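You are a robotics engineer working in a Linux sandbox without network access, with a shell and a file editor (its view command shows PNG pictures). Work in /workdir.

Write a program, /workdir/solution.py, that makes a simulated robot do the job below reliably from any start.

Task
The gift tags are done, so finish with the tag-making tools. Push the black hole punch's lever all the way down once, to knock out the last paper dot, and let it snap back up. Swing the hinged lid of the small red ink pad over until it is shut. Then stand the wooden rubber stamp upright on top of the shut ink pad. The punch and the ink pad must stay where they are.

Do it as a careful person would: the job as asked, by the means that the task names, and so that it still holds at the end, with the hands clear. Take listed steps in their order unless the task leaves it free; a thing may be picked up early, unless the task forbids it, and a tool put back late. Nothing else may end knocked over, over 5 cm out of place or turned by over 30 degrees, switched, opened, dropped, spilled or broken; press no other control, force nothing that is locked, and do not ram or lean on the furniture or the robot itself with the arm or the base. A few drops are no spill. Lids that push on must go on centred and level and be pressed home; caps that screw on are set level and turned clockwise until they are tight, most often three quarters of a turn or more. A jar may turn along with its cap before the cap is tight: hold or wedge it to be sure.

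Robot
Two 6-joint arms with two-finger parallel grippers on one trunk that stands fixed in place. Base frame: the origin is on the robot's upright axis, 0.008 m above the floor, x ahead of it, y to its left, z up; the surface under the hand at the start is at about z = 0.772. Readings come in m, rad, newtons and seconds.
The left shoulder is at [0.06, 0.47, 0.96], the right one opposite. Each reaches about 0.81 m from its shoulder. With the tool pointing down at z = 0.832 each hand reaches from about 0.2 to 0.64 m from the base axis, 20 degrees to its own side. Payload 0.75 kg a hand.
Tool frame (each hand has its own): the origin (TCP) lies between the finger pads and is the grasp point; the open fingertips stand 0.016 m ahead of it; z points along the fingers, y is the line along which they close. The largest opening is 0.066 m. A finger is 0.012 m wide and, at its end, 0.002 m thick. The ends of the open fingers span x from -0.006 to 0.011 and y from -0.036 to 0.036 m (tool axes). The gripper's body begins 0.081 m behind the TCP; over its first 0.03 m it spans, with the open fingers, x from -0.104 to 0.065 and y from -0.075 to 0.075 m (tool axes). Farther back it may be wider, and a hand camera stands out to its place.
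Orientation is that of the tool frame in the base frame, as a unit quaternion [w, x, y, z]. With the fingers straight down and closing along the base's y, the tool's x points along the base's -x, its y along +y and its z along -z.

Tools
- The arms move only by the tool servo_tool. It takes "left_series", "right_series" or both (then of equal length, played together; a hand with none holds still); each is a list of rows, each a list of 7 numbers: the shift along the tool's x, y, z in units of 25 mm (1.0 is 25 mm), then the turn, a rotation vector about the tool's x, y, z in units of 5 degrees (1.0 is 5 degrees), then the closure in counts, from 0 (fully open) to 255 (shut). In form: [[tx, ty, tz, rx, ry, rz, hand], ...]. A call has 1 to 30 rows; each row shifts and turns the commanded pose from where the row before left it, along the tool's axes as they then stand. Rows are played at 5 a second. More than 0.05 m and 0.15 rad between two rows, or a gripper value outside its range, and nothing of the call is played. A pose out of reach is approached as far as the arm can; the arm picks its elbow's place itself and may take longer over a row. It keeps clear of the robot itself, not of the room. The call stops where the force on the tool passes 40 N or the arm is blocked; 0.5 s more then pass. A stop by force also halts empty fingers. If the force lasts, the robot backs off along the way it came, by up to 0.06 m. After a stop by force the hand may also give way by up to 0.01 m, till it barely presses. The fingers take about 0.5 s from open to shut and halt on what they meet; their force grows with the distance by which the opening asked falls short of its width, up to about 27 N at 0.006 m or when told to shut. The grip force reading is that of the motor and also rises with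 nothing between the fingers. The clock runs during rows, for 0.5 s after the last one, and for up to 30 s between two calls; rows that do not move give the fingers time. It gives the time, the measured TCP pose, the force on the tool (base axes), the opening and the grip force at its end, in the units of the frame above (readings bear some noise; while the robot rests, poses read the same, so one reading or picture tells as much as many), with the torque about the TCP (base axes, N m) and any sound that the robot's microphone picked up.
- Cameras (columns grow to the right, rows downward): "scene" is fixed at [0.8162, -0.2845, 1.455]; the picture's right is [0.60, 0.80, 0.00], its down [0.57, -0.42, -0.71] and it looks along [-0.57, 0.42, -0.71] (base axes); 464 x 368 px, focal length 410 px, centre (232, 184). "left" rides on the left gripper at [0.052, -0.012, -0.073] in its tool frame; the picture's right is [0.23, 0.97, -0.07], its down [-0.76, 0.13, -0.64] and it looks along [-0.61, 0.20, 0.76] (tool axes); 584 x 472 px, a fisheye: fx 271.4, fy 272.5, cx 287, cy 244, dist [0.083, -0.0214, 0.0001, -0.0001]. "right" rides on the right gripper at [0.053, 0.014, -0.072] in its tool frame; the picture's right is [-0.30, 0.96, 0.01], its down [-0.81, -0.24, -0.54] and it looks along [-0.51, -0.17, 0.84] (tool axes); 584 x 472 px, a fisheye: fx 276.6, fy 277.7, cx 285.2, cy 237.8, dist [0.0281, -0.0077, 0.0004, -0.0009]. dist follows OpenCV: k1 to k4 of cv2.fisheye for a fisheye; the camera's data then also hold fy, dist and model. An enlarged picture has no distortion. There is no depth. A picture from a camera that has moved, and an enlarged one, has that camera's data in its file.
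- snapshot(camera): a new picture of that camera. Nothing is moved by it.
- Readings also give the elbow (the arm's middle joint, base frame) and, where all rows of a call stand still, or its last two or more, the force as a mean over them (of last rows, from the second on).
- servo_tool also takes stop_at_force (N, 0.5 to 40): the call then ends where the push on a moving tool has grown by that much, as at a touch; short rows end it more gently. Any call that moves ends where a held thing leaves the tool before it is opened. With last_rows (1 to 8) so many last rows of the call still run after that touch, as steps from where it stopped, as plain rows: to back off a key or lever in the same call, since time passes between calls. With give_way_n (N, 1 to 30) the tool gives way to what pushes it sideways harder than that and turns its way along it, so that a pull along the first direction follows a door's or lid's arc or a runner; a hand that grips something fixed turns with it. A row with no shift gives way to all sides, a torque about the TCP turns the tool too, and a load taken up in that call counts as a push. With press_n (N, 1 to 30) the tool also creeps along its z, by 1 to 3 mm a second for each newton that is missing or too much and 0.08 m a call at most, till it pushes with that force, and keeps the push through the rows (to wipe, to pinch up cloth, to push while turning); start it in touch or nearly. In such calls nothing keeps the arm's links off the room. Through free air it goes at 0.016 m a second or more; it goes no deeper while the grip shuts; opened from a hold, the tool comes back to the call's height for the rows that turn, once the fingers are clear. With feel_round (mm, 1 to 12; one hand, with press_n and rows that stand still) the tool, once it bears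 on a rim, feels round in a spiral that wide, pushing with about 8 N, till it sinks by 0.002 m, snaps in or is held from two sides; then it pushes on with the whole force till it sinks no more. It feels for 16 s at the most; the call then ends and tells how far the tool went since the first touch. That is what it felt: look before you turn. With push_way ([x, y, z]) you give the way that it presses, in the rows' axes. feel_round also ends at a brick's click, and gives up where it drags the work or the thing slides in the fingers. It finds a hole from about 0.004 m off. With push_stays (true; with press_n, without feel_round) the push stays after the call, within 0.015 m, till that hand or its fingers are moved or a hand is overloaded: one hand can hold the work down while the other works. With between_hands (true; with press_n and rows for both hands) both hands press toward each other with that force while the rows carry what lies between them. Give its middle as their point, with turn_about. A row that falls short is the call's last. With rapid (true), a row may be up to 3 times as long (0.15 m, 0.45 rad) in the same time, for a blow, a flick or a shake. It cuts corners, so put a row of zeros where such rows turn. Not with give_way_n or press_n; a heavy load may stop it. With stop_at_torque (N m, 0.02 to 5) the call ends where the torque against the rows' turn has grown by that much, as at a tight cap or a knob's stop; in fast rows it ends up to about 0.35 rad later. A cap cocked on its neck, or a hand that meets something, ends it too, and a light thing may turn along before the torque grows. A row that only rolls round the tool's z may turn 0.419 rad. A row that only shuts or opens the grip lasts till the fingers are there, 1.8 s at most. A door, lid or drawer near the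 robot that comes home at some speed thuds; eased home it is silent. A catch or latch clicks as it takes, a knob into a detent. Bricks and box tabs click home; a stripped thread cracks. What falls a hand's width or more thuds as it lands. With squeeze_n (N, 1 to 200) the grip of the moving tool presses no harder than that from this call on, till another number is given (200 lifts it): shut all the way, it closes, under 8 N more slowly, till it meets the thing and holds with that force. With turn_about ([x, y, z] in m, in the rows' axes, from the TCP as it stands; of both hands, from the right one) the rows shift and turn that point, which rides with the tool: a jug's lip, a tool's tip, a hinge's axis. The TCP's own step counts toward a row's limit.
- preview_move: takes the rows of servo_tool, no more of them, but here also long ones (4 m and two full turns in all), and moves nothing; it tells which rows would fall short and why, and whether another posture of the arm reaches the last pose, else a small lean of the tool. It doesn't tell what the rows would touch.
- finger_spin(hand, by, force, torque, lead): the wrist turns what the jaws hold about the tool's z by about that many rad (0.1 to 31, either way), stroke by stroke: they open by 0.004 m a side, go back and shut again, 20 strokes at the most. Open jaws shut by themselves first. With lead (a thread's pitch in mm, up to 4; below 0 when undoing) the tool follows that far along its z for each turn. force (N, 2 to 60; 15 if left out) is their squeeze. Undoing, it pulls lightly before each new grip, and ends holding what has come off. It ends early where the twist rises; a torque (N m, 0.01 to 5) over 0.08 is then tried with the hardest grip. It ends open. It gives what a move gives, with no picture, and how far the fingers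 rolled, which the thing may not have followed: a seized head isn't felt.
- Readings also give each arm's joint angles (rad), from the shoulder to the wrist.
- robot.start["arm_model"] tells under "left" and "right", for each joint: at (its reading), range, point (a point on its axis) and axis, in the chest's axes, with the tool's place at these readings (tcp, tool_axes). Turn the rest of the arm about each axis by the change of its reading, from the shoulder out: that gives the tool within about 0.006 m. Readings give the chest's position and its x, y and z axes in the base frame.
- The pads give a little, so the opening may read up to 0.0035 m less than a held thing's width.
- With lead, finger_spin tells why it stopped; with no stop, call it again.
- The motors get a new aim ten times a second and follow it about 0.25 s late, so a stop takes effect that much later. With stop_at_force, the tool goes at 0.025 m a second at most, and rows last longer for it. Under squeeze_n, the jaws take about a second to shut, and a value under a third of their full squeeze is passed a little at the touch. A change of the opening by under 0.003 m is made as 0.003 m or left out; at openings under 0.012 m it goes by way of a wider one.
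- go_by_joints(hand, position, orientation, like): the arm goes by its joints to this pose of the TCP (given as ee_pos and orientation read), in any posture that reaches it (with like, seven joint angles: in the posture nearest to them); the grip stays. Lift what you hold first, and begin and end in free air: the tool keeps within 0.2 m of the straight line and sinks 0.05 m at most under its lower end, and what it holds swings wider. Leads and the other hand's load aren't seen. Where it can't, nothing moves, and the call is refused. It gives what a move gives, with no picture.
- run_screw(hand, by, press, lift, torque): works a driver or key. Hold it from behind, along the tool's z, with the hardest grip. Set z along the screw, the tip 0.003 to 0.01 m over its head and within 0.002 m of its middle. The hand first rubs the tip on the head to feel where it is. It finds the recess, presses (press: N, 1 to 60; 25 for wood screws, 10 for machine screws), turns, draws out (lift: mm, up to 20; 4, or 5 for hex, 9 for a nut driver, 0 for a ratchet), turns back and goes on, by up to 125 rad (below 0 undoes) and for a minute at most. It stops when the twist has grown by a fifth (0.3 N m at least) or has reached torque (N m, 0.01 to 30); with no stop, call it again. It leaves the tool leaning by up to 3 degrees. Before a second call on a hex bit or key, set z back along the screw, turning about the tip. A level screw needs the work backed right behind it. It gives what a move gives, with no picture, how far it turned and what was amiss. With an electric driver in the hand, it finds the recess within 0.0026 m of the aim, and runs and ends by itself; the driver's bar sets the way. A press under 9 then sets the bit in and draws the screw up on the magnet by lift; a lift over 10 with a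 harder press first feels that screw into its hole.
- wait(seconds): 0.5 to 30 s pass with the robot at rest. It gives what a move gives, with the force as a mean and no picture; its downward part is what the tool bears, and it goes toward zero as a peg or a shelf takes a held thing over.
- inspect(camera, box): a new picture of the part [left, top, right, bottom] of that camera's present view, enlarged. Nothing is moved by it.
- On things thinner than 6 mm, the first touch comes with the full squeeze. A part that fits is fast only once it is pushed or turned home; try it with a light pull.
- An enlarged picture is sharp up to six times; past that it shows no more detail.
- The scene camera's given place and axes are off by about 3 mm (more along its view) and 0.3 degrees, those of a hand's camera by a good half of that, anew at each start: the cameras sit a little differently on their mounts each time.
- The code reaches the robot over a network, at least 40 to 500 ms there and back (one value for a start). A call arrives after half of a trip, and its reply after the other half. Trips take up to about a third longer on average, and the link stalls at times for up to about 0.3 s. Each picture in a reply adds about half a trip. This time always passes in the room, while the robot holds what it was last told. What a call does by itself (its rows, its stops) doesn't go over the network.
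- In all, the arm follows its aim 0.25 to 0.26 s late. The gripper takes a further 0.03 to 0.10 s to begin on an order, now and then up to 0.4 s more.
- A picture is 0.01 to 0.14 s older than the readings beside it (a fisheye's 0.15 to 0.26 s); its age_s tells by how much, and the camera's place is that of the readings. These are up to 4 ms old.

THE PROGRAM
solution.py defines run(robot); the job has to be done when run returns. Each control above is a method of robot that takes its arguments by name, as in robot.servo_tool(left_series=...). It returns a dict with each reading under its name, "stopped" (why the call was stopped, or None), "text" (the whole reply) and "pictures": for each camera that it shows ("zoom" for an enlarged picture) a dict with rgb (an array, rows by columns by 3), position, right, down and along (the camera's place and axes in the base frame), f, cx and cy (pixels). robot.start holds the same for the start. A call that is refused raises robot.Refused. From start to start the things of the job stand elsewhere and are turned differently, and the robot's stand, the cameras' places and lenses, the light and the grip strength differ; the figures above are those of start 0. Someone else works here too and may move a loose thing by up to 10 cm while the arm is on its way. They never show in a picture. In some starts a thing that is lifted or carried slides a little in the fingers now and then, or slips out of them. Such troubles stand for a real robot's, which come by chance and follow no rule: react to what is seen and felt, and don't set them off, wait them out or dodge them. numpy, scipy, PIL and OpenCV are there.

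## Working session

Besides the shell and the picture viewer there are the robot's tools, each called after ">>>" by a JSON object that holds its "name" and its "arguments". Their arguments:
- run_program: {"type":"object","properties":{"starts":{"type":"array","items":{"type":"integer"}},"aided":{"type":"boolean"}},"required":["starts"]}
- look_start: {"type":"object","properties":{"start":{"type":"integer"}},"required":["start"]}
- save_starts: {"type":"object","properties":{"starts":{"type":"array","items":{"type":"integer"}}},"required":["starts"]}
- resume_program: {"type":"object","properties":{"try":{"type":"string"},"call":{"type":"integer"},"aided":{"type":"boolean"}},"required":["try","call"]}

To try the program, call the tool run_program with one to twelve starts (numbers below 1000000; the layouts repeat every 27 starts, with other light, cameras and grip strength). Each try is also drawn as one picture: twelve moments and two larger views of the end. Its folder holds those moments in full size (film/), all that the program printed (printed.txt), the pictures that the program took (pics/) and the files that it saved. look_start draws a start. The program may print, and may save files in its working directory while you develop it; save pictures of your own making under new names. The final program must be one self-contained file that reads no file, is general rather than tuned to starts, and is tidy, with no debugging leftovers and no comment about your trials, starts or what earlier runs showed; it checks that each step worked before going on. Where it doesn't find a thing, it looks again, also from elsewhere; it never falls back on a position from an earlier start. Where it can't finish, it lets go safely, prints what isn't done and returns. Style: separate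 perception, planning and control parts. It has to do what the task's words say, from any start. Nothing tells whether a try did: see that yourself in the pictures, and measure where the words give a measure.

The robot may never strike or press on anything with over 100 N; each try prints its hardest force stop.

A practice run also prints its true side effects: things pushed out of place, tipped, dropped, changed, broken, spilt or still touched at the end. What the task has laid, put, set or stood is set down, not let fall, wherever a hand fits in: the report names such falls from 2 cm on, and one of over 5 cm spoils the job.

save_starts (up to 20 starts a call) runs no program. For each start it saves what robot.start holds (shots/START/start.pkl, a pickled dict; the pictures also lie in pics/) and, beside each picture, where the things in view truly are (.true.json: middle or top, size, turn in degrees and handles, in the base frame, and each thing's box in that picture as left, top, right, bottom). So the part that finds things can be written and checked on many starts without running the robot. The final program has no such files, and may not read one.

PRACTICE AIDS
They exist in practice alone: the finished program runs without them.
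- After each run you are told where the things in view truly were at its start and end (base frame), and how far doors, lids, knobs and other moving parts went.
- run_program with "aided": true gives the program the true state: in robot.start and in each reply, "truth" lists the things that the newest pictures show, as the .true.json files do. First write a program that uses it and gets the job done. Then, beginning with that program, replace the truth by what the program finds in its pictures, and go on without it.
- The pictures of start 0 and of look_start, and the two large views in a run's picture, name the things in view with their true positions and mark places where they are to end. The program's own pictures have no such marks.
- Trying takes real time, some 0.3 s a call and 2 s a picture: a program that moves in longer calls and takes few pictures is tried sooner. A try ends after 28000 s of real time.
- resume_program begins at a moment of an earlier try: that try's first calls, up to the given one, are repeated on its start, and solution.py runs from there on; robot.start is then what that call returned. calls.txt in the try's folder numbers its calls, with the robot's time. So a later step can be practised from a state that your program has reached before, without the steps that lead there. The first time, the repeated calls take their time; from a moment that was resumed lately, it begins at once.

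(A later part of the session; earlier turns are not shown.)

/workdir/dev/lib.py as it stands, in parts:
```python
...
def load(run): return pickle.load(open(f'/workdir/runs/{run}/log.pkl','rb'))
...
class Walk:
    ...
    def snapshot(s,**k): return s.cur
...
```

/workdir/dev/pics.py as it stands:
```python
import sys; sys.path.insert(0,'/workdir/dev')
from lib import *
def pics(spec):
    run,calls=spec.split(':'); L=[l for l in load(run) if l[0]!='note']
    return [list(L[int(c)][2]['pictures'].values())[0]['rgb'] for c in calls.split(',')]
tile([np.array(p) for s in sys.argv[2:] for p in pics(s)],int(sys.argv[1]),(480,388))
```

>>> {"name": "run_program", "arguments": {"starts": [1001,41,17,3,24,8], "aided": true}}

```text
start 1001: the program ran to its end; ended at 130 s after 65 calls; force stops 0; side effects: ink pad is still touched; ink pad lid is still touched; ink pad lid does not stay where it was left; picture: runs/034_start1001/film.png
truly, at the start (base frame, m): hole punch lever middle [0.503, 0.187, 0.829], turned to -0.0 degrees (shut 0.0, open 16.0); ink pad lid middle [0.284, 0.037, 0.784], turned to -0.0 degrees (shut 0.0, open 180.0); rubber stamp middle [0.57, -0.218, 0.813], turned -174.0 degrees; red ink pad middle [0.332, 0.008, 0.782], turned 59.0 degrees; hole punch middle [0.512, 0.189, 0.792], turned -79.0 degrees; greeting card middle [0.648, 0.207, 0.774], turned -91.0 degrees; fox card middle [0.582, -0.156, 0.774], turned 152.0 degrees; foam tape roll middle [0.653, 0.038, 0.779], turned -95.0 degrees; paper hat cutout middle [0.613, -0.036, 0.775], turned 82.0 degrees; frosted paper sprig middle [0.645, -0.12, 0.774], turned 41.0 degrees; paper poinsettia middle [0.662, -0.027, 0.774], turned 58.0 degrees; plywood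 sledge shape middle [0.659, -0.03, 0.776], turned 65.0 degrees; paper deer cutout middle [0.666, -0.141, 0.775], turned 19.0 degrees; paper poinsettia middle [0.68, -0.013, 0.775], turned -19.0 degrees; paper baubles cutout middle [0.672, -0.066, 0.775], turned -135.0 degrees; patterned paper sheet middle [0.682, 0.382, 0.774], its own corners [[0.627, 0.457, 0.774], [0.608, 0.328, 0.774], [0.736, 0.308, 0.774], [0.756, 0.437, 0.774]], 100% lying open
truly, at the end (base frame, m): hole punch lever middle [0.503, 0.187, 0.829], turned to -0.0 degrees (shut 0.0, open 16.0); ink pad lid middle [0.29, 0.032, 0.807], turned to 20.3 degrees (shut 0.0, open 180.0); rubber stamp middle [0.57, -0.218, 0.813], turned -174.0 degrees; red ink pad middle [0.339, 0.007, 0.793], turned 62.0 degrees; hole punch middle [0.512, 0.189, 0.792], turned -79.0 degrees; paper hat cutout middle [0.613, -0.036, 0.775], turned 82.0 degrees; fox card middle [0.582, -0.156, 0.774], turned 152.0 degrees; foam tape roll middle [0.653, 0.038, 0.779], turned -95.0 degrees; plywood sledge shape middle [0.659, -0.03, 0.776], turned 65.0 degrees; paper poinsettia middle [0.662, -0.027, 0.774], turned 58.0 degrees; frosted paper sprig middle [0.645, -0.12, 0.774], turned 41.0 degrees; paper baubles cutout middle [0.672, -0.066, 0.775], turned -135.0 degrees; paper poinsettia middle [0.68, -0.013, 0.775], turned -19.0 degrees; greeting card middle [0.648, 0.207, 0.774], turned -91.0 degrees; paper poinsettia middle [0.693, -0.035, 0.774], turned -6.0 degrees; paper snowball cutout middle [0.691, -0.055, 0.774], turned 7.0 degrees
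truly, parts that move: hole punch lever turns from 0 (shut) to 16 (open) degrees: -0 at the start, -0 to -0 on the way, -0 at the end; ink pad lid turns from 0 (shut) to 180 (open) degrees: -0 at the start, -0 to 25.4 on the way, 20.3 at the end
x0 lean5 tilt0 (0.38, -0.2)
down -0 0 0 0; ajar 22 2 1 0; out 21 5 -4 9; [0.55 0.73]
loose 25 3 -3 0; rocked 24 3 0 7; loose 21 4 0 1; out 20 7 -1 11; [0.53 0.72]

start 41: the program ran to its end; ended at 163 s after 83 calls; force stops 0; side effects: the hand isn't clear of ink pad lid; picture: runs/034_start41/film.png
truly, at the start (base frame, m): hole punch lever middle [0.437, 0.191, 0.839], turned to -0.0 degrees (shut 0.0, open 16.0); ink pad lid middle [0.555, -0.026, 0.795], turned to -0.0 degrees (shut 0.0, open 180.0); rubber stamp middle [0.466, -0.1, 0.823], turned 38.0 degrees; red ink pad middle [0.519, 0.018, 0.792], turned -141.0 degrees; hole punch middle [0.447, 0.19, 0.802], turned -97.0 degrees; greeting card middle [0.593, 0.235, 0.785], turned -77.0 degrees; foam tape roll middle [0.616, 0.064, 0.789], turned -88.0 degrees; paper hat cutout middle [0.596, -0.019, 0.785], turned 103.0 degrees; fox card middle [0.608, -0.074, 0.785], turned -52.0 degrees; frosted paper sprig middle [0.627, -0.094, 0.784], turned 47.0 degrees; patterned paper sheet middle [0.604, 0.409, 0.785], its own corners [[0.542, 0.476, 0.785], [0.537, 0.346, 0.784], [0.667, 0.342, 0.785], [0.672, 0.472, 0.784]], 100% lying open; paper poinsettia middle [0.633, 0.0, 0.784], turned 65.0 degrees; plywood sledge shape middle [0.63, -0.003, 0.787], turned 72.0 degrees; paper poinsettia middle [0.65, 0.016, 0.785], turned -13.0 degrees; paper deer cutout middle [0.65, -0.112, 0.785], turned 25.0 degrees; paper baubles cutout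 middle [0.647, -0.037, 0.786], turned -129.0 degrees
truly, at the end (base frame, m): hole punch lever middle [0.437, 0.191, 0.839], turned to -0.0 degrees (shut 0.0, open 16.0); ink pad lid middle [0.556, -0.022, 0.804], turned to 19.5 degrees (shut 0.0, open 180.0); rubber stamp middle [0.318, -0.065, 0.823], turned 3.0 degrees; red ink pad middle [0.521, 0.021, 0.792], turned -140.0 degrees; paper hat cutout middle [0.596, -0.019, 0.785], turned 103.0 degrees; fox card middle [0.608, -0.074, 0.785], turned -52.0 degrees; plywood sledge shape middle [0.63, -0.003, 0.787], turned 72.0 degrees; paper poinsettia middle [0.633, 0.0, 0.784], turned 65.0 degrees; paper baubles cutout middle [0.647, -0.037, 0.786], turned -129.0 degrees; frosted paper sprig middle [0.627, -0.094, 0.784], turned 47.0 degrees; foam tape roll middle [0.616, 0.064, 0.789], turned -88.0 degrees; paper poinsettia middle [0.65, 0.016, 0.785], turned -13.0 degrees; paper snowball cutout middle [0.665, -0.025, 0.785], turned 14.0 degrees; paper deer cutout middle [0.65, -0.112, 0.785], turned 25.0 degrees; paper leaf middle [0.676, -0.052, 0.785], turned -81.0 degrees; small paper poinsettia middle [0.677, -0.023, 0.785], turned 90.0 degrees
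truly, parts that move: hole punch lever turns from 0 (shut) to 16 (open) degrees: -0 at the start, -0 to -0 on the way, -0 at the end; ink pad lid turns from 0 (shut) to 180 (open) degrees: -0 at the start, -0 to 19.9 on the way, 19.5 at the end
x14 lean-35 tilt-3 (0.38, -0.2)
down -0 0 0 0; ajar 20 0 3 1; out 20 0 2 0; [0.84 0.43]
loose 20 1 3 0; rocked 20 3 0 0; loose 20 1 4 0; out 20 1 3 0; [0.68 0.44]

start 17: the program ran to its end; ended at 169 s after 81 calls; force stops 0; side effects: ink pad is still touched; ink pad lid is still touched; ink pad lid does not stay where it was left; ink pad does not stay where it was left; picture: runs/034_start17/film.png
truly, at the start (base frame, m): hole punch lever middle [0.453, 0.209, 0.842], turned to -0.0 degrees (shut 0.0, open 16.0); ink pad lid middle [0.507, -0.018, 0.795], turned to -0.0 degrees (shut 0.0, open 180.0); rubber stamp middle [0.414, -0.074, 0.823], turned 177.0 degrees; red ink pad middle [0.502, -0.074, 0.792], turned -6.0 degrees; fox card middle [0.557, -0.154, 0.785], turned -60.0 degrees; hole punch middle [0.464, 0.21, 0.803], turned -82.0 degrees; frosted paper sprig middle [0.611, -0.1, 0.784], turned 44.0 degrees; paper deer cutout middle [0.634, -0.119, 0.785], turned 22.0 degrees; paper hat cutout middle [0.576, -0.014, 0.785], turned 127.0 degrees; clear wrapper middle [0.584, -0.428, 0.789], its own corners [[0.55, -0.423, 0.784], [0.557, -0.448, 0.784], [0.617, -0.426, 0.784], [0.613, -0.412, 0.785]], 72% lying open; paper baubles cutout middle [0.636, -0.044, 0.785], turned -132.0 degrees; plywood sledge shape middle [0.621, -0.009, 0.786], turned 68.0 degrees; paper leaf middle [0.661, -0.075, 0.785], turned -37.0 degrees; paper poinsettia middle [0.624, -0.006, 0.784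], turned 61.0 degrees; paper leaf sprig middle [0.695, -0.111, 0.785], turned -70.0 degrees; Christmas frame middle [0.709, -0.282, 0.798], turned -88.0 degrees
truly, at the end (base frame, m): hole punch lever middle [0.453, 0.209, 0.842], turned to -0.0 degrees (shut 0.0, open 16.0); ink pad lid middle [0.498, -0.022, 0.817], turned to 19.8 degrees (shut 0.0, open 180.0); rubber stamp middle [0.322, 0.094, 0.823], turned -179.0 degrees; red ink pad middle [0.499, -0.077, 0.804], turned -1.0 degrees; paper hat cutout middle [0.576, -0.014, 0.785], turned 127.0 degrees; plywood sledge shape middle [0.621, -0.009, 0.786], turned 68.0 degrees; paper poinsettia middle [0.624, -0.006, 0.784], turned 61.0 degrees; fox card middle [0.557, -0.154, 0.785], turned -60.0 degrees; foam tape roll middle [0.611, 0.059, 0.789], turned -92.0 degrees; frosted paper sprig middle [0.611, -0.1, 0.784], turned 44.0 degrees; paper baubles cutout middle [0.636, -0.044, 0.785], turned -132.0 degrees; paper poinsettia middle [0.641, 0.009, 0.785], turned -16.0 degrees; paper snowball cutout middle [0.655, -0.033, 0.784], turned 10.0 degrees; paper poinsettia middle [0.655, -0.013, 0.785], turned -3.0 degrees; paper deer cutout middle [0.634, -0.119, 0.785], turned 22.0 degrees; paper leaf middle [0.663, -0.044, 0.784], turned -112.0 degrees
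truly, parts that move: hole punch lever turns from 0 (shut) to 16 (open) degrees: -0 at the start, -0 to -0 on the way, -0 at the end; ink pad lid turns from 0 (shut) to 180 (open) degrees: -0 at the start, -0 to 21.3 on the way, 19.8 at the end
x-28 lean40 tilt-3 (0.38, -0.2)
down -0 0 0 0; ajar 19 1 -5 1; out 20 -5 -7 8; [1.01 1.21]
loose 19 1 -4 2; rocked 21 6 1 3; loose 21 3 -2 5; out 20 -3 -4 12; [0.99 1.17]

start 3: the program ran to its end; ended at 152 s after 65 calls; force stops 0; side effects: ink pad is still touched; ink pad lid is still touched; ink pad lid does not stay where it was left; picture: runs/034_start3/film.png
truly, at the start (base frame, m): hole punch lever middle [0.507, 0.183, 0.846], turned to -0.0 degrees (shut 0.0, open 16.0); ink pad lid middle [0.458, 0.105, 0.799], turned to -0.0 degrees (shut 0.0, open 180.0); rubber stamp middle [0.458, -0.244, 0.827], turned -143.0 degrees; red ink pad middle [0.434, 0.054, 0.796], turned -25.0 degrees; fox card middle [0.559, -0.132, 0.789], turned -179.0 degrees; hole punch middle [0.517, 0.18, 0.807], turned -105.0 degrees; paper hat cutout middle [0.621, -0.055, 0.789], turned 144.0 degrees; frosted paper sprig middle [0.649, -0.128, 0.788], turned 40.0 degrees; plywood sledge shape middle [0.665, -0.038, 0.791], turned 64.0 degrees; paper deer cutout middle [0.67, -0.149, 0.789], turned 17.0 degrees; paper poinsettia middle [0.668, -0.035, 0.788], turned 57.0 degrees; paper baubles cutout middle [0.677, -0.074, 0.79], turned -137.0 degrees; foam tape roll middle [0.66, 0.03, 0.793], turned -96.0 degrees; paper poinsettia middle [0.687, -0.021, 0.789], turned -20.0 degrees; paper poinsettia middle [0.699, -0.044, 0.789], turned -7.0 degrees; small paper poinsettia middle [0.707, -0.065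, 0.789], turned 82.0 degrees
truly, at the end (base frame, m): hole punch lever middle [0.507, 0.183, 0.846], turned to -0.0 degrees (shut 0.0, open 16.0); ink pad lid middle [0.45, 0.103, 0.82], turned to 19.9 degrees (shut 0.0, open 180.0); rubber stamp middle [0.458, -0.244, 0.827], turned -143.0 degrees; red ink pad middle [0.429, 0.052, 0.806], turned -23.0 degrees; hole punch middle [0.517, 0.181, 0.807], turned -105.0 degrees; greeting card middle [0.662, 0.193, 0.789], turned -103.0 degrees; foam tape roll middle [0.66, 0.03, 0.793], turned -96.0 degrees; paper hat cutout middle [0.621, -0.055, 0.789], turned 144.0 degrees; fox card middle [0.559, -0.132, 0.789], turned -179.0 degrees; frosted paper sprig middle [0.649, -0.128, 0.788], turned 40.0 degrees; paper deer cutout middle [0.67, -0.149, 0.789], turned 17.0 degrees; paper reindeer cutout middle [0.73, -0.088, 0.79], turned 141.0 degrees; patterned paper sheet middle [0.696, 0.374, 0.789], its own corners [[0.643, 0.449, 0.789], [0.621, 0.321, 0.788], [0.749, 0.299, 0.789], [0.772, 0.427, 0.788]], 100% lying open; long paper strip middle [0.764, -0.049, 0.792], its own corners [[0.709, 0.039, 0.796], [0.67, -0.004, 0.799], [0.819, -0.138, 0.79], [0.858, -0.095, 0.789]], 100% lying open; paper poinsettia middle [0.751, -0.086, 0.789], turned -113.0 degrees; paper leaf sprig middle [0.731, -0.145, 0.789], turned -74.0 degrees
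truly, parts that move: hole punch lever turns from 0 (shut) to 16 (open) degrees: -0 at the start, -0 to -0 on the way, -0 at the end; ink pad lid turns from 0 (shut) to 180 (open) degrees: -0 at the start, -0 to 21.3 on the way, 19.9 at the end
x-28 lean30 tilt-3 (0.38, 0.2)
down -0 0 0 0; ajar 21 1 -3 1; out 21 -9 -3 10; [0.86 1.20]
loose 21 0 -3 5; rocked 20 -2 -4 9; loose 21 0 -3 4; out 20 -7 -3 10; [0.81 1.16]

start 24: the program ran to its end; ended at 129 s after 63 calls; force stops 0; side effects: ink pad lid is still touched; picture: runs/034_start24/film.png
truly, at the start (base frame, m): hole punch lever middle [0.458, 0.152, 0.831], turned to -0.0 degrees (shut 0.0, open 16.0); ink pad lid middle [0.452, 0.039, 0.787], turned to -0.0 degrees (shut 0.0, open 180.0); rubber stamp middle [0.406, -0.189, 0.816], turned 105.0 degrees; red ink pad middle [0.396, 0.045, 0.785], turned -97.0 degrees; hole punch middle [0.465, 0.145, 0.794], turned -133.0 degrees; fox card middle [0.571, -0.138, 0.777], turned -68.0 degrees; paper hat cutout middle [0.591, -0.102, 0.778], turned 127.0 degrees; frosted paper sprig middle [0.616, -0.168, 0.777], turned 41.0 degrees; plywood sledge shape middle [0.631, -0.077, 0.779], turned 65.0 degrees; paper poinsettia middle [0.634, -0.074, 0.777], turned 58.0 degrees; foam tape roll middle [0.624, -0.009, 0.781], turned -95.0 degrees; paper baubles cutout middle [0.643, -0.113, 0.778], turned -135.0 degrees; paper deer cutout middle [0.638, -0.188, 0.778], turned 19.0 degrees; paper poinsettia middle [0.652, -0.06, 0.777], turned -19.0 degrees; paper poinsettia middle [0.665, -0.083, 0.777], turned -6.0 degrees; small paper poinsettia middle [0.673, -0.103, 0.778], turned 83.0 degrees
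truly, at the end (base frame, m): hole punch lever middle [0.458, 0.152, 0.831], turned to -0.0 degrees (shut 0.0, open 16.0); ink pad lid middle [0.448, 0.037, 0.798], turned to 22.1 degrees (shut 0.0, open 180.0); rubber stamp middle [0.406, -0.189, 0.816], turned 105.0 degrees; red ink pad middle [0.393, 0.042, 0.785], turned -95.0 degrees; hole punch middle [0.465, 0.145, 0.794], turned -133.0 degrees; foam tape roll middle [0.624, -0.009, 0.781], turned -95.0 degrees; paper hat cutout middle [0.591, -0.102, 0.778], turned 127.0 degrees; greeting card middle [0.63, 0.163, 0.777], turned -105.0 degrees; paper poinsettia middle [0.634, -0.074, 0.777], turned 58.0 degrees; plywood sledge shape middle [0.631, -0.077, 0.779], turned 65.0 degrees; fox card middle [0.571, -0.138, 0.777], turned -68.0 degrees; paper poinsettia middle [0.652, -0.06, 0.777], turned -19.0 degrees; paper baubles cutout middle [0.643, -0.113, 0.778], turned -135.0 degrees; paper poinsettia middle [0.665, -0.083, 0.777], turned -6.0 degrees; paper snowball cutout middle [0.663, -0.103, 0.777], turned 7.0 degrees; small paper poinsettia middle [0.673, -0.103, 0.778], turned 83.0 degrees
truly, parts that move: hole punch lever turns from 0 (shut) to 16 (open) degrees: -0 at the start, -0 to -0 on the way, -0 at the end; ink pad lid turns from 0 (shut) to 180 (open) degrees: -0 at the start, -0 to 22.3 on the way, 22.1 at the end
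x0 lean15 tilt-0 (0.38, -0.2)
down 0 0 0 0; ajar 22 -2 -2 0; out 22 -4 -2 0; [0.81 0.64]
loose 22 -4 -2 0; rocked 22 -4 -3 0; loose 22 -4 -3 0; out 22 -4 -3 0; [0.80 0.67]

start 8: the program ran to its end; ended at 120 s after 61 calls; force stops 0; side effects: the hand isn't clear of ink pad lid; picture: runs/034_start8/film.png
truly, at the start (base frame, m): hole punch lever middle [0.477, 0.149, 0.828], turned to -0.0 degrees (shut 0.0, open 16.0); ink pad lid middle [0.412, -0.032, 0.783], turned to -0.0 degrees (shut 0.0, open 180.0); rubber stamp middle [0.474, -0.156, 0.812], turned -162.0 degrees; red ink pad middle [0.451, 0.008, 0.781], turned 136.0 degrees; hole punch middle [0.486, 0.146, 0.791], turned -108.0 degrees; fox card middle [0.573, -0.203, 0.773], turned -22.0 degrees; paper hat cutout middle [0.601, -0.102, 0.773], turned 157.0 degrees; frosted paper sprig middle [0.626, -0.167, 0.773], turned 42.0 degrees; paper deer cutout middle [0.648, -0.187, 0.774], turned 20.0 degrees; plywood sledge shape middle [0.638, -0.076, 0.775], turned 66.0 degrees; paper baubles cutout middle [0.652, -0.112, 0.774], turned -134.0 degrees; paper poinsettia middle [0.642, -0.073, 0.773], turned 59.0 degrees; foam tape roll middle [0.63, -0.008, 0.777], turned -93.0 degrees; greeting card middle [0.626, 0.166, 0.773], turned -38.0 degrees; paper snowball cutout middle [0.671, -0.101, 0.773], turned 8.0 degrees; paper poinsettia middle [0.659, -0.059, 0.773], turned -18.0 degrees
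truly, at the end (base frame, m): hole punch lever middle [0.477, 0.149, 0.828], turned to -0.0 degrees (shut 0.0, open 16.0); ink pad lid middle [0.411, -0.03, 0.792], turned to 18.1 degrees (shut 0.0, open 180.0); rubber stamp middle [0.474, -0.156, 0.812], turned -162.0 degrees; red ink pad middle [0.452, 0.009, 0.781], turned 134.0 degrees; hole punch middle [0.486, 0.146, 0.791], turned -108.0 degrees; paper hat cutout middle [0.601, -0.102, 0.773], turned 157.0 degrees; foam tape roll middle [0.63, -0.008, 0.777], turned -93.0 degrees; plywood sledge shape middle [0.638, -0.076, 0.775], turned 66.0 degrees; paper poinsettia middle [0.642, -0.073, 0.773], turned 59.0 degrees; fox card middle [0.573, -0.203, 0.773], turned -22.0 degrees; paper poinsettia middle [0.659, -0.059, 0.773], turned -18.0 degrees; paper baubles cutout middle [0.652, -0.112, 0.774], turned -134.0 degrees; frosted paper sprig middle [0.626, -0.167, 0.773], turned 42.0 degrees; paper poinsettia middle [0.672, -0.081, 0.773], turned -5.0 degrees; small paper poinsettia middle [0.683, -0.1, 0.774], turned 85.0 degrees; greeting card middle [0.626, 0.166, 0.773], turned -38.0 degrees
truly, parts that move: hole punch lever turns from 0 (shut) to 16 (open) degrees: -0 at the start, -0 to -0 on the way, -0 at the end; ink pad lid turns from 0 (shut) to 180 (open) degrees: -0 at the start, -0 to 18.4 on the way, 18.1 at the end
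x0 lean-25 tilt-3 (0.38, -0.2)
down -0 0 0 0; ajar 15 2 1 1; out 14 2 6 9; [0.74 1.04]
loose 16 2 2 1; rocked 18 2 0 6; loose 18 2 2 0; out 18 1 1 0; [0.93 0.62]
```

```bash
cd /workdir && tail -5 runs/034_start1001/calls.txt | cut -c1-150; python dev/pics.py 3 034_start1001:63,65 034_start3:63,65 034_start17:79,81
```

```text
61 125.7 s snapshot
62 129.6 s servo_tool
63 129.7 s snapshot
64 129.9 s snapshot
65 130.1 s inspect
```

View /workdir/v/a.png

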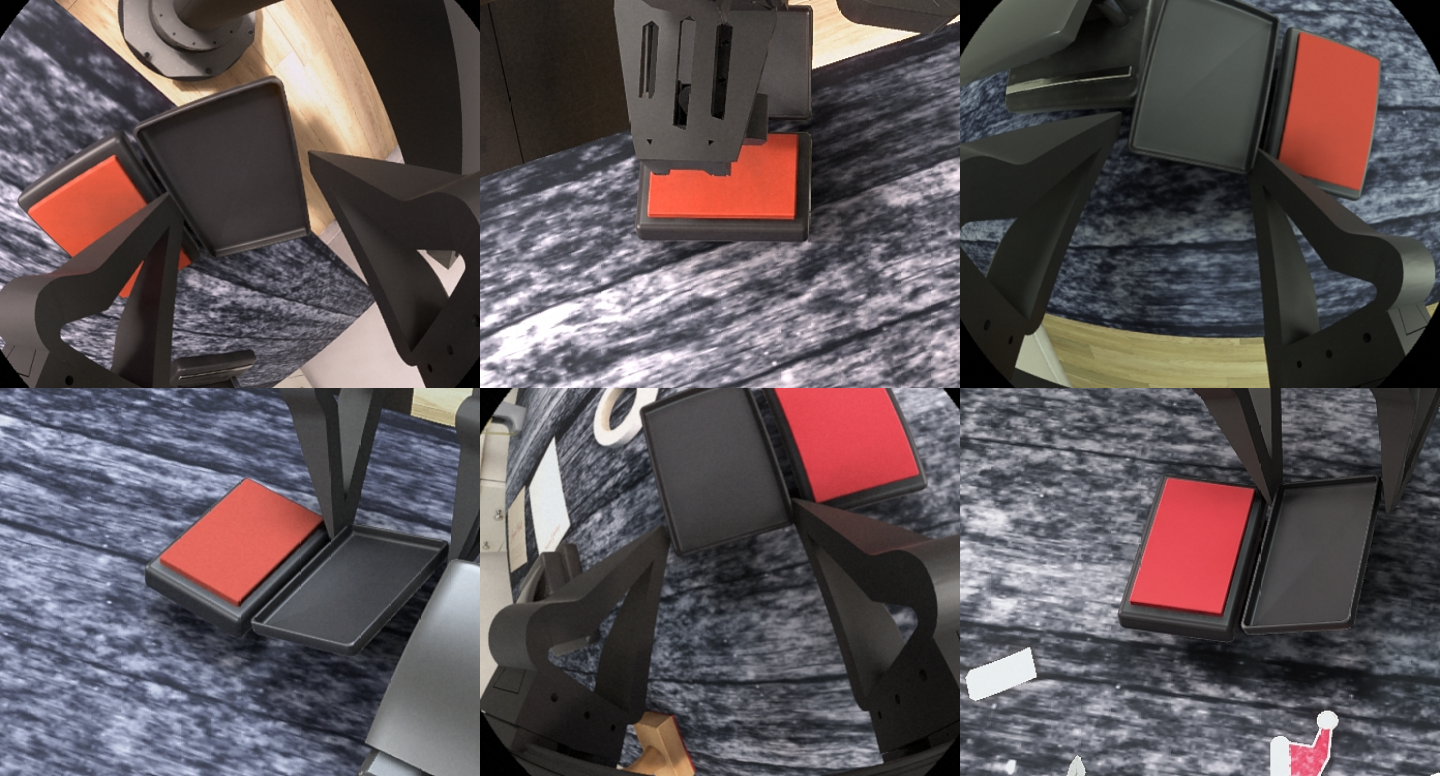

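```bash
cd /workdir && cat > solution.py <<'EOF'
import numpy as np, cv2
def run(robot):
    ims=[robot.inspect(camera='left',box=[315,150,413,229])['pictures']['zoom']['rgb']]
    p=robot.snapshot(camera='scene')['pictures']['scene']
    R=np.array([p['right'],p['down'],p['along']]); q=R@(np.array([0.412,0.092,0.812])-p['position']); u,v=p['cx']+p['f']*q[0]/q[2],p['cy']+p['f']*q[1]/q[2]
    ims.append(robot.inspect(camera='scene',box=[int(u-25),int(v-20),int(u+25),int(v+20)])['pictures']['zoom']['rgb'])
    ims=[cv2.resize(((np.array(i)/255.)**0.6*255).astype(np.uint8),(700,566),interpolation=cv2.INTER_CUBIC) for i in ims]
    cv2.imwrite('z.png',np.hstack(ims)[:,:,::-1])
EOF
```

```text
(no output)
```

>>> {"name": "resume_program", "arguments": {"try": "034_start3", "call": 65}}

```text
start 3: the program ran to its end; ended at 154 s after 3 calls; force stops 0; side effects: ink pad is still touched; ink pad lid is still touched; ink pad lid does not stay where it was left; picture: runs/035_start3/film.png
truly, at the start (base frame, m): hole punch lever middle [0.507, 0.183, 0.846], turned to -0.0 degrees (shut 0.0, open 16.0); ink pad lid middle [0.458, 0.105, 0.799], turned to -0.0 degrees (shut 0.0, open 180.0); rubber stamp middle [0.458, -0.244, 0.827], turned -143.0 degrees; red ink pad middle [0.434, 0.054, 0.796], turned -25.0 degrees; fox card middle [0.559, -0.132, 0.789], turned -179.0 degrees; hole punch middle [0.517, 0.18, 0.807], turned -105.0 degrees; paper hat cutout middle [0.621, -0.055, 0.789], turned 144.0 degrees; frosted paper sprig middle [0.649, -0.128, 0.788], turned 40.0 degrees; plywood sledge shape middle [0.665, -0.038, 0.791], turned 64.0 degrees; paper deer cutout middle [0.67, -0.149, 0.789], turned 17.0 degrees; paper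 poinsettia middle [0.668, -0.035, 0.788], turned 57.0 degrees; paper baubles cutout middle [0.677, -0.074, 0.79], turned -137.0 degrees; foam tape roll middle [0.66, 0.03, 0.793], turned -96.0 degrees; paper poinsettia middle [0.687, -0.021, 0.789], turned -20.0 degrees; paper poinsettia middle [0.699, -0.044, 0.789], turned -7.0 degrees; small paper poinsettia middle [0.707, -0.065, 0.789], turned 82.0 degrees
truly, at the end (base frame, m): hole punch lever middle [0.507, 0.183, 0.846], turned to -0.0 degrees (shut 0.0, open 16.0); ink pad lid middle [0.45, 0.103, 0.82], turned to 19.7 degrees (shut 0.0, open 180.0); rubber stamp middle [0.458, -0.244, 0.827], turned -143.0 degrees; red ink pad middle [0.429, 0.052, 0.806], turned -23.0 degrees; hole punch middle [0.517, 0.181, 0.807], turned -105.0 degrees; greeting card middle [0.662, 0.193, 0.789], turned -103.0 degrees; foam tape roll middle [0.66, 0.03, 0.793], turned -96.0 degrees; paper hat cutout middle [0.621, -0.055, 0.789], turned 144.0 degrees; fox card middle [0.559, -0.132, 0.789], turned -179.0 degrees; paper poinsettia middle [0.687, -0.021, 0.789], turned -20.0 degrees; frosted paper sprig middle [0.649, -0.128, 0.788], turned 40.0 degrees; paper deer cutout middle [0.67, -0.149, 0.789], turned 17.0 degrees; paper reindeer cutout middle [0.73, -0.088, 0.79], turned 141.0 degrees; large paper poinsettia middle [0.784, 0.017, 0.79], turned 132.0 degrees; patterned paper sheet middle [0.696, 0.374, 0.789], its own corners [[0.643, 0.449, 0.789], [0.621, 0.321, 0.788], [0.749, 0.299, 0.789], [0.772, 0.427, 0.788]], 100% lying open; long paper strip middle [0.764, -0.049, 0.792], its own corners [[0.709, 0.039, 0.796], [0.67, -0.004, 0.799], [0.819, -0.138, 0.79], [0.858, -0.095, 0.789]], 100% lying open
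truly, parts that move: hole punch lever turns from 0 (shut) to 16 (open) degrees: -0 at the start, -0 to -0 on the way, -0 at the end; ink pad lid turns from 0 (shut) to 180 (open) degrees: -0 at the start, -0 to 21.3 on the way, 19.7 at the end
```

View /workdir/runs/035_start3/z.png

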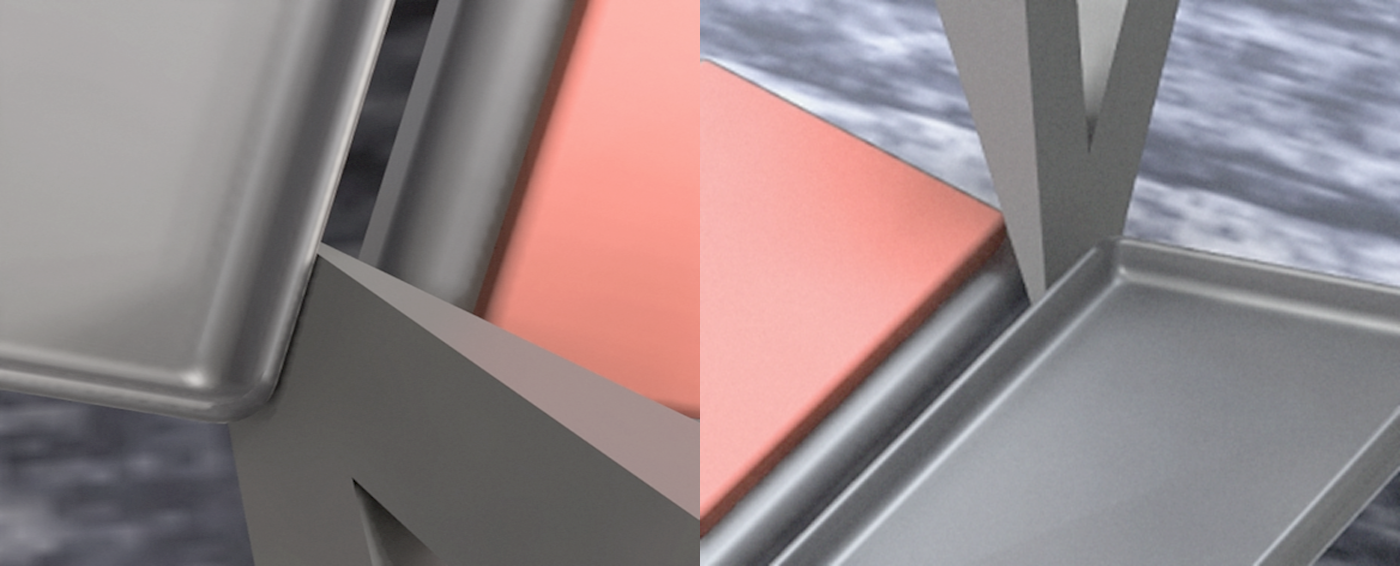

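```bash
cd /workdir && python - <<'EOF'
import sys; sys.path.insert(0,'dev')
from lib import *
for run in ('034_start1001','034_start3','034_start17','034_start8','034_start24','034_start41'):
    L=load(run); o=[]
    for l in L:
        if l[0]=='note' and l[1][0]=='follow': o.append('%.1f'%(l[1][2][2]*1000))
    print(run,' '.join(o[-10:]))
EOF
cat > solution.py <<'EOF'
import numpy as np, cv2
def run(robot):
    side=min(('left','right'),key=lambda s: robot.start[s+'_ee_pos'][2])
    def tell(tag):
        z=robot.snapshot(camera=side)
        T={t['name']:t for t in (z['truth']['things'] if isinstance(z['truth'],dict) else z['truth'])}
        lid,pad=T.get('ink pad lid',{}),T.get('red ink pad',{})
        print(tag,lid.get('now'),*(np.array(pad.get('centre',[0,0,0]))*1000).round().astype(int),end='; ')
    tell('0')
    for g in (0,35,0,35,0):
        robot.servo_tool(**{side+'_series':[[0]*6+[g]]*3}); tell(g)
EOF
```

```text
034_start1001 -0.9 -0.9 -0.1 0.4 0.5 1.6 1.8 -5.7 0.3 -1.0
034_start3 0.8 -0.5 -1.3 0.3 -0.8 0.5 -1.9 -2.1 -1.3 -0.3
034_start17 -1.0 0.5 -0.9 2.0 1.5 2.2 0.6 -1.7 2.1 2.2
034_start8 -0.0 -0.0 -0.5 -4.6 -4.6 -0.8 -1.0 -5.9 0.5 -0.8
034_start24 -0.8 -0.1 -0.8 -0.2 -0.2 1.6 -0.1 0.2 0.3 2.3
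034_start41 -0.6 0.6 -1.1 -1.2 -1.3 -4.7 -1.4 -5.7 -2.5 -5.2
```

>>> {"name": "resume_program", "arguments": {"try": "034_start3", "call": 65, "aided": true}}

```text
start 3: the program ran to its end; ended at 164 s after 11 calls; force stops 0; side effects: ink pad is still touched; ink pad lid is still touched; ink pad lid does not stay where it was left; picture: runs/036_start3/film.png
truly, at the start (base frame, m): hole punch lever middle [0.507, 0.183, 0.846], turned to -0.0 degrees (shut 0.0, open 16.0); ink pad lid middle [0.458, 0.105, 0.799], turned to -0.0 degrees (shut 0.0, open 180.0); rubber stamp middle [0.458, -0.244, 0.827], turned -143.0 degrees; red ink pad middle [0.434, 0.054, 0.796], turned -25.0 degrees; fox card middle [0.559, -0.132, 0.789], turned -179.0 degrees; hole punch middle [0.517, 0.18, 0.807], turned -105.0 degrees; paper hat cutout middle [0.621, -0.055, 0.789], turned 144.0 degrees; frosted paper sprig middle [0.649, -0.128, 0.788], turned 40.0 degrees; plywood sledge shape middle [0.665, -0.038, 0.791], turned 64.0 degrees; paper deer cutout middle [0.67, -0.149, 0.789], turned 17.0 degrees; paper poinsettia middle [0.668, -0.035, 0.788], turned 57.0 degrees; paper baubles cutout middle [0.677, -0.074, 0.79], turned -137.0 degrees; foam tape roll middle [0.66, 0.03, 0.793], turned -96.0 degrees; paper poinsettia middle [0.687, -0.021, 0.789], turned -20.0 degrees; paper poinsettia middle [0.699, -0.044, 0.789], turned -7.0 degrees; small paper poinsettia middle [0.707, -0.065, 0.789], turned 82.0 degrees
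truly, at the end (base frame, m): hole punch lever middle [0.507, 0.183, 0.846], turned to -0.0 degrees (shut 0.0, open 16.0); ink pad lid middle [0.448, 0.099, 0.818], turned to 17.8 degrees (shut 0.0, open 180.0); rubber stamp middle [0.458, -0.244, 0.827], turned -143.0 degrees; red ink pad middle [0.427, 0.048, 0.803], turned -23.0 degrees; hole punch middle [0.517, 0.181, 0.807], turned -105.0 degrees; greeting card middle [0.662, 0.193, 0.789], turned -103.0 degrees; foam tape roll middle [0.66, 0.03, 0.793], turned -96.0 degrees; paper hat cutout middle [0.621, -0.055, 0.789], turned 144.0 degrees; fox card middle [0.559, -0.132, 0.789], turned -179.0 degrees; frosted paper sprig middle [0.649, -0.128, 0.788], turned 40.0 degrees; paper deer cutout middle [0.67, -0.149, 0.789], turned 17.0 degrees; paper reindeer cutout middle [0.73, -0.088, 0.79], turned 141.0 degrees; patterned paper sheet middle [0.696, 0.374, 0.789], its own corners [[0.643, 0.449, 0.789], [0.621, 0.321, 0.788], [0.749, 0.299, 0.789], [0.772, 0.427, 0.788]], 100% lying open; long paper strip middle [0.764, -0.049, 0.792], its own corners [[0.709, 0.039, 0.796], [0.67, -0.004, 0.799], [0.819, -0.138, 0.79], [0.858, -0.095, 0.789]], 100% lying open; paper poinsettia middle [0.751, -0.086, 0.789], turned -113.0 degrees; paper leaf sprig middle [0.731, -0.145, 0.789], turned -74.0 degrees
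truly, parts that move: hole punch lever turns from 0 (shut) to 16 (open) degrees: -0 at the start, -0 to -0 on the way, -0 at the end; ink pad lid turns from 0 (shut) to 180 (open) degrees: -0 at the start, -0 to 19.9 on the way, 17.8 at the end
0 19.9 429 52 806; 0 19.4 427 48 804; 35 19.2 428 52 805; 0 18.7 427 48 804; 35 18.5 428 52 805; 0 17.9 427 48 803;
```

>>> {"name": "resume_program", "arguments": {"try": "034_start1001", "call": 65, "aided": true}}

```text
start 1001: the program ran to its end; ended at 138 s after 11 calls; force stops 0; side effects: ink pad is still touched; ink pad lid is still touched; picture: runs/037_start1001/film.png
truly, at the start (base frame, m): hole punch lever middle [0.503, 0.187, 0.829], turned to -0.0 degrees (shut 0.0, open 16.0); ink pad lid middle [0.284, 0.037, 0.784], turned to -0.0 degrees (shut 0.0, open 180.0); rubber stamp middle [0.57, -0.218, 0.813], turned -174.0 degrees; red ink pad middle [0.332, 0.008, 0.782], turned 59.0 degrees; hole punch middle [0.512, 0.189, 0.792], turned -79.0 degrees; greeting card middle [0.648, 0.207, 0.774], turned -91.0 degrees; fox card middle [0.582, -0.156, 0.774], turned 152.0 degrees; foam tape roll middle [0.653, 0.038, 0.779], turned -95.0 degrees; paper hat cutout middle [0.613, -0.036, 0.775], turned 82.0 degrees; frosted paper sprig middle [0.645, -0.12, 0.774], turned 41.0 degrees; paper poinsettia middle [0.662, -0.027, 0.774], turned 58.0 degrees; plywood sledge shape middle [0.659, -0.03, 0.776], turned 65.0 degrees; paper deer cutout middle [0.666, -0.141, 0.775], turned 19.0 degrees; paper poinsettia middle [0.68, -0.013, 0.775], turned -19.0 degrees; paper baubles cutout middle [0.672, -0.066, 0.775], turned -135.0 degrees; patterned paper sheet middle [0.682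, 0.382, 0.774], its own corners [[0.627, 0.457, 0.774], [0.608, 0.328, 0.774], [0.736, 0.308, 0.774], [0.756, 0.437, 0.774]], 100% lying open
truly, at the end (base frame, m): hole punch lever middle [0.503, 0.187, 0.829], turned to -0.0 degrees (shut 0.0, open 16.0); ink pad lid middle [0.295, 0.03, 0.809], turned to 18.0 degrees (shut 0.0, open 180.0); rubber stamp middle [0.57, -0.218, 0.813], turned -174.0 degrees; red ink pad middle [0.344, 0.005, 0.794], turned 62.0 degrees; hole punch middle [0.512, 0.189, 0.792], turned -79.0 degrees; paper hat cutout middle [0.613, -0.036, 0.775], turned 82.0 degrees; fox card middle [0.582, -0.156, 0.774], turned 152.0 degrees; foam tape roll middle [0.653, 0.038, 0.779], turned -95.0 degrees; plywood sledge shape middle [0.659, -0.03, 0.776], turned 65.0 degrees; paper poinsettia middle [0.662, -0.027, 0.774], turned 58.0 degrees; frosted paper sprig middle [0.645, -0.12, 0.774], turned 41.0 degrees; paper baubles cutout middle [0.672, -0.066, 0.775], turned -135.0 degrees; paper poinsettia middle [0.68, -0.013, 0.775], turned -19.0 degrees; greeting card middle [0.648, 0.207, 0.774], turned -91.0 degrees; paper poinsettia middle [0.693, -0.035, 0.774], turned -6.0 degrees; paper snowball cutout middle [0.691, -0.055, 0.774], turned 7.0 degrees
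truly, parts that move: hole punch lever turns from 0 (shut) to 16 (open) degrees: -0 at the start, -0 to -0 on the way, -0 at the end; ink pad lid turns from 0 (shut) to 180 (open) degrees: -0 at the start, -0 to 25.4 on the way, 18 at the end
0 20.3 339 7 793; 0 19.7 343 5 794; 35 19.4 340 6 796; 0 18.9 344 6 794; 35 18.5 340 7 796; 0 18.0 344 5 794;
```

```bash
cd /workdir && cat > /tmp/head.py <<'EOF'
import numpy as np, cv2
def run(robot):
    side=min(('left','right'),key=lambda s: robot.start[s+'_ee_pos'][2])
    def go(tag,shift=(0,0,0),rot=(0,0,0),n=6,g=35):
        row=[s/25/n for s in shift]+[r/5/n for r in rot]+[g]
        r=robot.servo_tool(**{side+'_series':[row]*n},turn_about=[0.0037,0,0.013])
        z=robot.snapshot(camera=side)
        T={t['name']:t for t in (z['truth']['things'] if isinstance(z['truth'],dict) else z['truth'])}
        lid,pad=T.get('ink pad lid',{}),T.get('red ink pad',{})
        print(tag,lid.get('now'),*(np.array(pad.get('centre',[0,0,0]))*1000).round().astype(int),'h%.0f'%(r[side+'_ee_pos'][2]*1000),r['stopped'] or '',end='; ')
EOF
cat /tmp/head.py - > solution.py <<'EOF'
    go('down',(0,0,13))
    go('+',rot=(0,13,0)); go('-',(0,0,-1),(0,-26,0)); go('+',(0,0,-1),(0,26,0)); go('-',(0,0,-1),(0,-26,0)); go('0',(0,0,-1),(0,13,0))
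    go('up',(0,0,-12))
EOF
```

```text
(no output)
```

>>> {"name": "resume_program", "arguments": {"try": "034_start3", "call": 65, "aided": true}}

```text
start 3: the program ran to its end; ended at 169 s after 14 calls; force stops 0; side effects: the hand isn't clear of ink pad lid; picture: runs/038_start3/film.png
truly, at the start (base frame, m): hole punch lever middle [0.507, 0.183, 0.846], turned to -0.0 degrees (shut 0.0, open 16.0); ink pad lid middle [0.458, 0.105, 0.799], turned to -0.0 degrees (shut 0.0, open 180.0); rubber stamp middle [0.458, -0.244, 0.827], turned -143.0 degrees; red ink pad middle [0.434, 0.054, 0.796], turned -25.0 degrees; fox card middle [0.559, -0.132, 0.789], turned -179.0 degrees; hole punch middle [0.517, 0.18, 0.807], turned -105.0 degrees; paper hat cutout middle [0.621, -0.055, 0.789], turned 144.0 degrees; frosted paper sprig middle [0.649, -0.128, 0.788], turned 40.0 degrees; plywood sledge shape middle [0.665, -0.038, 0.791], turned 64.0 degrees; paper deer cutout middle [0.67, -0.149, 0.789], turned 17.0 degrees; paper poinsettia middle [0.668, -0.035, 0.788], turned 57.0 degrees; paper baubles cutout middle [0.677, -0.074, 0.79], turned -137.0 degrees; foam tape roll middle [0.66, 0.03, 0.793], turned -96.0 degrees; paper poinsettia middle [0.687, -0.021, 0.789], turned -20.0 degrees; paper poinsettia middle [0.699, -0.044, 0.789], turned -7.0 degrees; small paper poinsettia middle [0.707, -0.065, 0.789], turned 82.0 degrees
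truly, at the end (base frame, m): hole punch lever middle [0.507, 0.183, 0.846], turned to -0.0 degrees (shut 0.0, open 16.0); ink pad lid middle [0.457, 0.105, 0.804], turned to 10.9 degrees (shut 0.0, open 180.0); rubber stamp middle [0.458, -0.244, 0.827], turned -143.0 degrees; red ink pad middle [0.432, 0.055, 0.796], turned -26.0 degrees; hole punch middle [0.517, 0.181, 0.807], turned -105.0 degrees; greeting card middle [0.662, 0.193, 0.789], turned -103.0 degrees; foam tape roll middle [0.66, 0.03, 0.793], turned -96.0 degrees; paper hat cutout middle [0.621, -0.055, 0.789], turned 144.0 degrees; fox card middle [0.559, -0.132, 0.789], turned -179.0 degrees; frosted paper sprig middle [0.649, -0.128, 0.788], turned 40.0 degrees; paper deer cutout middle [0.67, -0.149, 0.789], turned 17.0 degrees; paper reindeer cutout middle [0.73, -0.088, 0.79], turned 141.0 degrees; patterned paper sheet middle [0.696, 0.374, 0.789], its own corners [[0.643, 0.449, 0.789], [0.621, 0.321, 0.788], [0.749, 0.299, 0.789], [0.772, 0.427, 0.788]], 100% lying open; long paper strip middle [0.764, -0.049, 0.792], its own corners [[0.709, 0.039, 0.796], [0.67, -0.004, 0.799], [0.819, -0.138, 0.79], [0.858, -0.095, 0.789]], 100% lying open; paper poinsettia middle [0.751, -0.086, 0.789], turned -113.0 degrees; paper leaf sprig middle [0.731, -0.145, 0.789], turned -74.0 degrees
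truly, parts that move: hole punch lever turns from 0 (shut) to 16 (open) degrees: -0 at the start, -0 to -0 on the way, -0 at the end; ink pad lid turns from 0 (shut) to 180 (open) degrees: -0 at the start, -0 to 21.1 on the way, 10.9 at the end
down 19.6 433 52 808 h830 ; + 19.7 433 53 805 h821 ; - 20.8 436 51 808 h838 ; + 20.4 429 52 805 h820 ; - 10.9 432 55 796 h840 ; 0 10.9 432 55 796 h822 ; up 10.9 432 55 796 h833 ;
```

>>> {"name": "resume_program", "arguments": {"try": "034_start1001", "call": 65, "aided": true}}

```text
start 1001: the program ran to its end; ended at 144 s after 14 calls; force stops 0; side effects: none; picture: runs/039_start1001/film.png
truly, at the start (base frame, m): hole punch lever middle [0.503, 0.187, 0.829], turned to -0.0 degrees (shut 0.0, open 16.0); ink pad lid middle [0.284, 0.037, 0.784], turned to -0.0 degrees (shut 0.0, open 180.0); rubber stamp middle [0.57, -0.218, 0.813], turned -174.0 degrees; red ink pad middle [0.332, 0.008, 0.782], turned 59.0 degrees; hole punch middle [0.512, 0.189, 0.792], turned -79.0 degrees; greeting card middle [0.648, 0.207, 0.774], turned -91.0 degrees; fox card middle [0.582, -0.156, 0.774], turned 152.0 degrees; foam tape roll middle [0.653, 0.038, 0.779], turned -95.0 degrees; paper hat cutout middle [0.613, -0.036, 0.775], turned 82.0 degrees; frosted paper sprig middle [0.645, -0.12, 0.774], turned 41.0 degrees; paper poinsettia middle [0.662, -0.027, 0.774], turned 58.0 degrees; plywood sledge shape middle [0.659, -0.03, 0.776], turned 65.0 degrees; paper deer cutout middle [0.666, -0.141, 0.775], turned 19.0 degrees; paper poinsettia middle [0.68, -0.013, 0.775], turned -19.0 degrees; paper baubles cutout middle [0.672, -0.066, 0.775], turned -135.0 degrees; patterned paper sheet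 middle [0.682, 0.382, 0.774], its own corners [[0.627, 0.457, 0.774], [0.608, 0.328, 0.774], [0.736, 0.308, 0.774], [0.756, 0.437, 0.774]], 100% lying open
truly, at the end (base frame, m): hole punch lever middle [0.503, 0.187, 0.829], turned to -0.0 degrees (shut 0.0, open 16.0); ink pad lid middle [0.285, 0.041, 0.795], turned to 22.1 degrees (shut 0.0, open 180.0); rubber stamp middle [0.57, -0.218, 0.813], turned -174.0 degrees; red ink pad middle [0.333, 0.013, 0.782], turned 60.0 degrees; hole punch middle [0.512, 0.189, 0.792], turned -79.0 degrees; paper hat cutout middle [0.613, -0.036, 0.775], turned 82.0 degrees; fox card middle [0.582, -0.156, 0.774], turned 152.0 degrees; foam tape roll middle [0.653, 0.038, 0.779], turned -95.0 degrees; plywood sledge shape middle [0.659, -0.03, 0.776], turned 65.0 degrees; paper poinsettia middle [0.662, -0.027, 0.774], turned 58.0 degrees; frosted paper sprig middle [0.645, -0.12, 0.774], turned 41.0 degrees; paper baubles cutout middle [0.672, -0.066, 0.775], turned -135.0 degrees; paper poinsettia middle [0.68, -0.013, 0.775], turned -19.0 degrees; greeting card middle [0.648, 0.207, 0.774], turned -91.0 degrees; paper poinsettia middle [0.693, -0.035, 0.774], turned -6.0 degrees; paper snowball cutout middle [0.691, -0.055, 0.774], turned 7.0 degrees
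truly, parts that move: hole punch lever turns from 0 (shut) to 16 (open) degrees: -0 at the start, -0 to -0 on the way, -0 at the end; ink pad lid turns from 0 (shut) to 180 (open) degrees: -0 at the start, -0 to 22.6 on the way, 22.1 at the end
down 20.0 339 11 794 h816 ; + 19.5 342 16 804 h826 ; - 22.6 337 10 789 h810 ; + 22.1 333 12 782 h829 ; - 22.1 333 13 782 h812 ; 0 22.1 333 13 782 h832 ; up 22.1 333 13 782 h833 ;
```

```bash
cd /workdir && cat > dev/an27.py <<'EOF'
import sys; sys.path.insert(0,'/workdir/dev')
from lib import *
import os
for run in sorted(os.listdir('/workdir/runs')):
    if not any(run.startswith(a) for a in sys.argv[1:]): continue
    L=[l for l in load(run) if l[0]=='servo_tool' or (l[0]=='note' and l[1][0]=='follow')]; o=run; last={}; sf=None
    for l in L:
        if l[0]=='note': sf=l[1][2]; continue
        k=list(l[1])[0]; s=k[:-7]; g=l[1][k][-1][6]
        if s in last and {last[s][0],g}=={35,255}:
            o+=' | %s sf%s d%s w%.1f'%(g,(sf*1000).round(1),((np.array(l[2][s+'_ee_pos'])-last[s][1])*1000).round(1),l[2][s+'_grip_width']*1000)
        last[s]=(g,np.array(l[2][s+'_ee_pos']))
    print(o)
EOF
python dev/an27.py 027 030 031 034
```

```text
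027_start15 | 255 sf[ 1.7  1.3 -0.7] d[ 0.1  0.2 -0.1] w51.1 | 35 sf[ 0.3 -0.6 -0.3] d[0.1 0.  1.4] w57.1
027_start17 | 255 sf[-2.9 -2.2 -5.2] d[0.2 0.5 0. ] w51.2 | 35 sf[-1.   0.  -4.7] d[-0.5  0.8  1.3] w57.1
027_start24 | 255 sf[ 0.2  0.3 -0.2] d[ 0.7 -0.1  0.2] w51.2 | 35 sf[-0.1  1.7 -1.3] d[0.7 0.2 0.2] w57.1
027_start3 | 255 sf[-1.   0.9 -3.7] d[ 0.2  0.2 -0.2] w51.3 | 35 sf[-1.7  1.8 -3.8] d[0.5 0.3 1.1] w57.3
027_start41 | 255 sf[ 0.1 -0.4 -2.8] d[ 0.6 -0.2 -0.2] w51.5 | 35 sf[-1.4 -2.7 -2.4] d[ 1.2 -1.1  1.2] w57.2
030_start107 | 255 sf[-0.1  1.  -1.2] d[ 0.  -0.1 -0.3] w51.2 | 35 sf[ 0.1 -0.4  0.2] d[0.1 0.4 2.1] w57.3
030_start26 | 255 sf[-2.  -0.5 -3.2] d[-0.1  0.   0. ] w51.2 | 35 sf[-0.6 -0.6 -2.1] d[0.6 0.3 1. ] w57.2
030_start31 | 255 sf[-0.   0.1 -0.5] d[ 0.5  0.2 -0.3] w51.5 | 35 sf[-0.2  0.  -0. ] d[0.8 0.3 0.9] w57.2
030_start40 | 255 sf[-0.5 -0.3  0.5] d[ 0.3  1.  -0.2] w51.2 | 35 sf[-0.5  0.3  1. ] d[0.3 0.4 0.9] w57.0
031_start1001 | 255 sf[ 0.4  1.3 -0. ] d[-0.4 -0.7 -2.1] w51.1 | 35 sf[0.7 2.1 1.9] d[-0.8  1.   1.5] w57.1
031_start20502 | 255 sf[-0.9  2.  -0.9] d[0.5 2.2 0.1] w50.8 | 35 sf[-1.  -0.2 -0.9] d[1.1 0.7 3. ] w56.9
031_start333333 | 255 sf[ 0.3 -2.9 -4. ] d[1.1 0.5 0.2] w50.8 | 35 sf[ 0.3 -1.2 -1.7] d[0.3 0.2 1.2] w57.0
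031_start470004 | 255 sf[ 1.  -0.7  0.6] d[ 0.2  0.3 -0.1] w51.1 | 35 sf[-0.5 -0.5  0.8] d[0.7 0.1 1.4] w57.1
031_start765432 | 255 sf[-1.6 -0.1 -4.8] d[0.2 0.3 0.4] w50.8 | 35 sf[-1.5 -0.  -5. ] d[-0.1  0.1  0.1] w56.9
031_start98765 | 255 sf[-0.5  2.1 -3.5] d[ 0.4 -0.2 -0.1] w50.6 | 35 sf[-1.5 -0.1  0.5] d[0.6 0.4 1.7] w56.8
034_start1001 | 255 sf[-0.3  0.9 -0.1] d[-0.3  0.1 -0.2] w51.2 | 35 sf[0.5 0.7 0.5] d[-0.9  1.   1.7] w57.0
034_start17 | 255 sf[-0.7 -1.4 -0.9] d[ 0.   0.  -0.1] w51.0 | 35 sf[1.  1.  1.5] d[0. 0. 1.] w57.3
034_start24 | 255 sf[-1.   0.5 -0.8] d[ 0.1 -0.1  0.1] w51.2 | 35 sf[-0.5  0.7 -0.2] d[1.1 0.1 2.1] w56.8
034_start3 | 255 sf[-1.4 -0.3 -1.3] d[ 1.4 -0.4 -0.3] w51.3 | 35 sf[-2.4  0.2 -0.8] d[-0.2  0.4  0.3] w57.3
034_start41 | 255 sf[ 0.2 -0.5 -1.1] d[ 1.1 -0.7 -0.1] w51.5 | 35 sf[-0.1 -0.7 -1.3] d[1.3 0.5 1.4] w57.2
034_start8 | 255 sf[-0.  -0.5 -0.5] d[ 0.  -1.3  0. ] w51.2 | 35 sf[-0.5 -0.1 -4.6] d[0.  0.  0.1] w57.3
```

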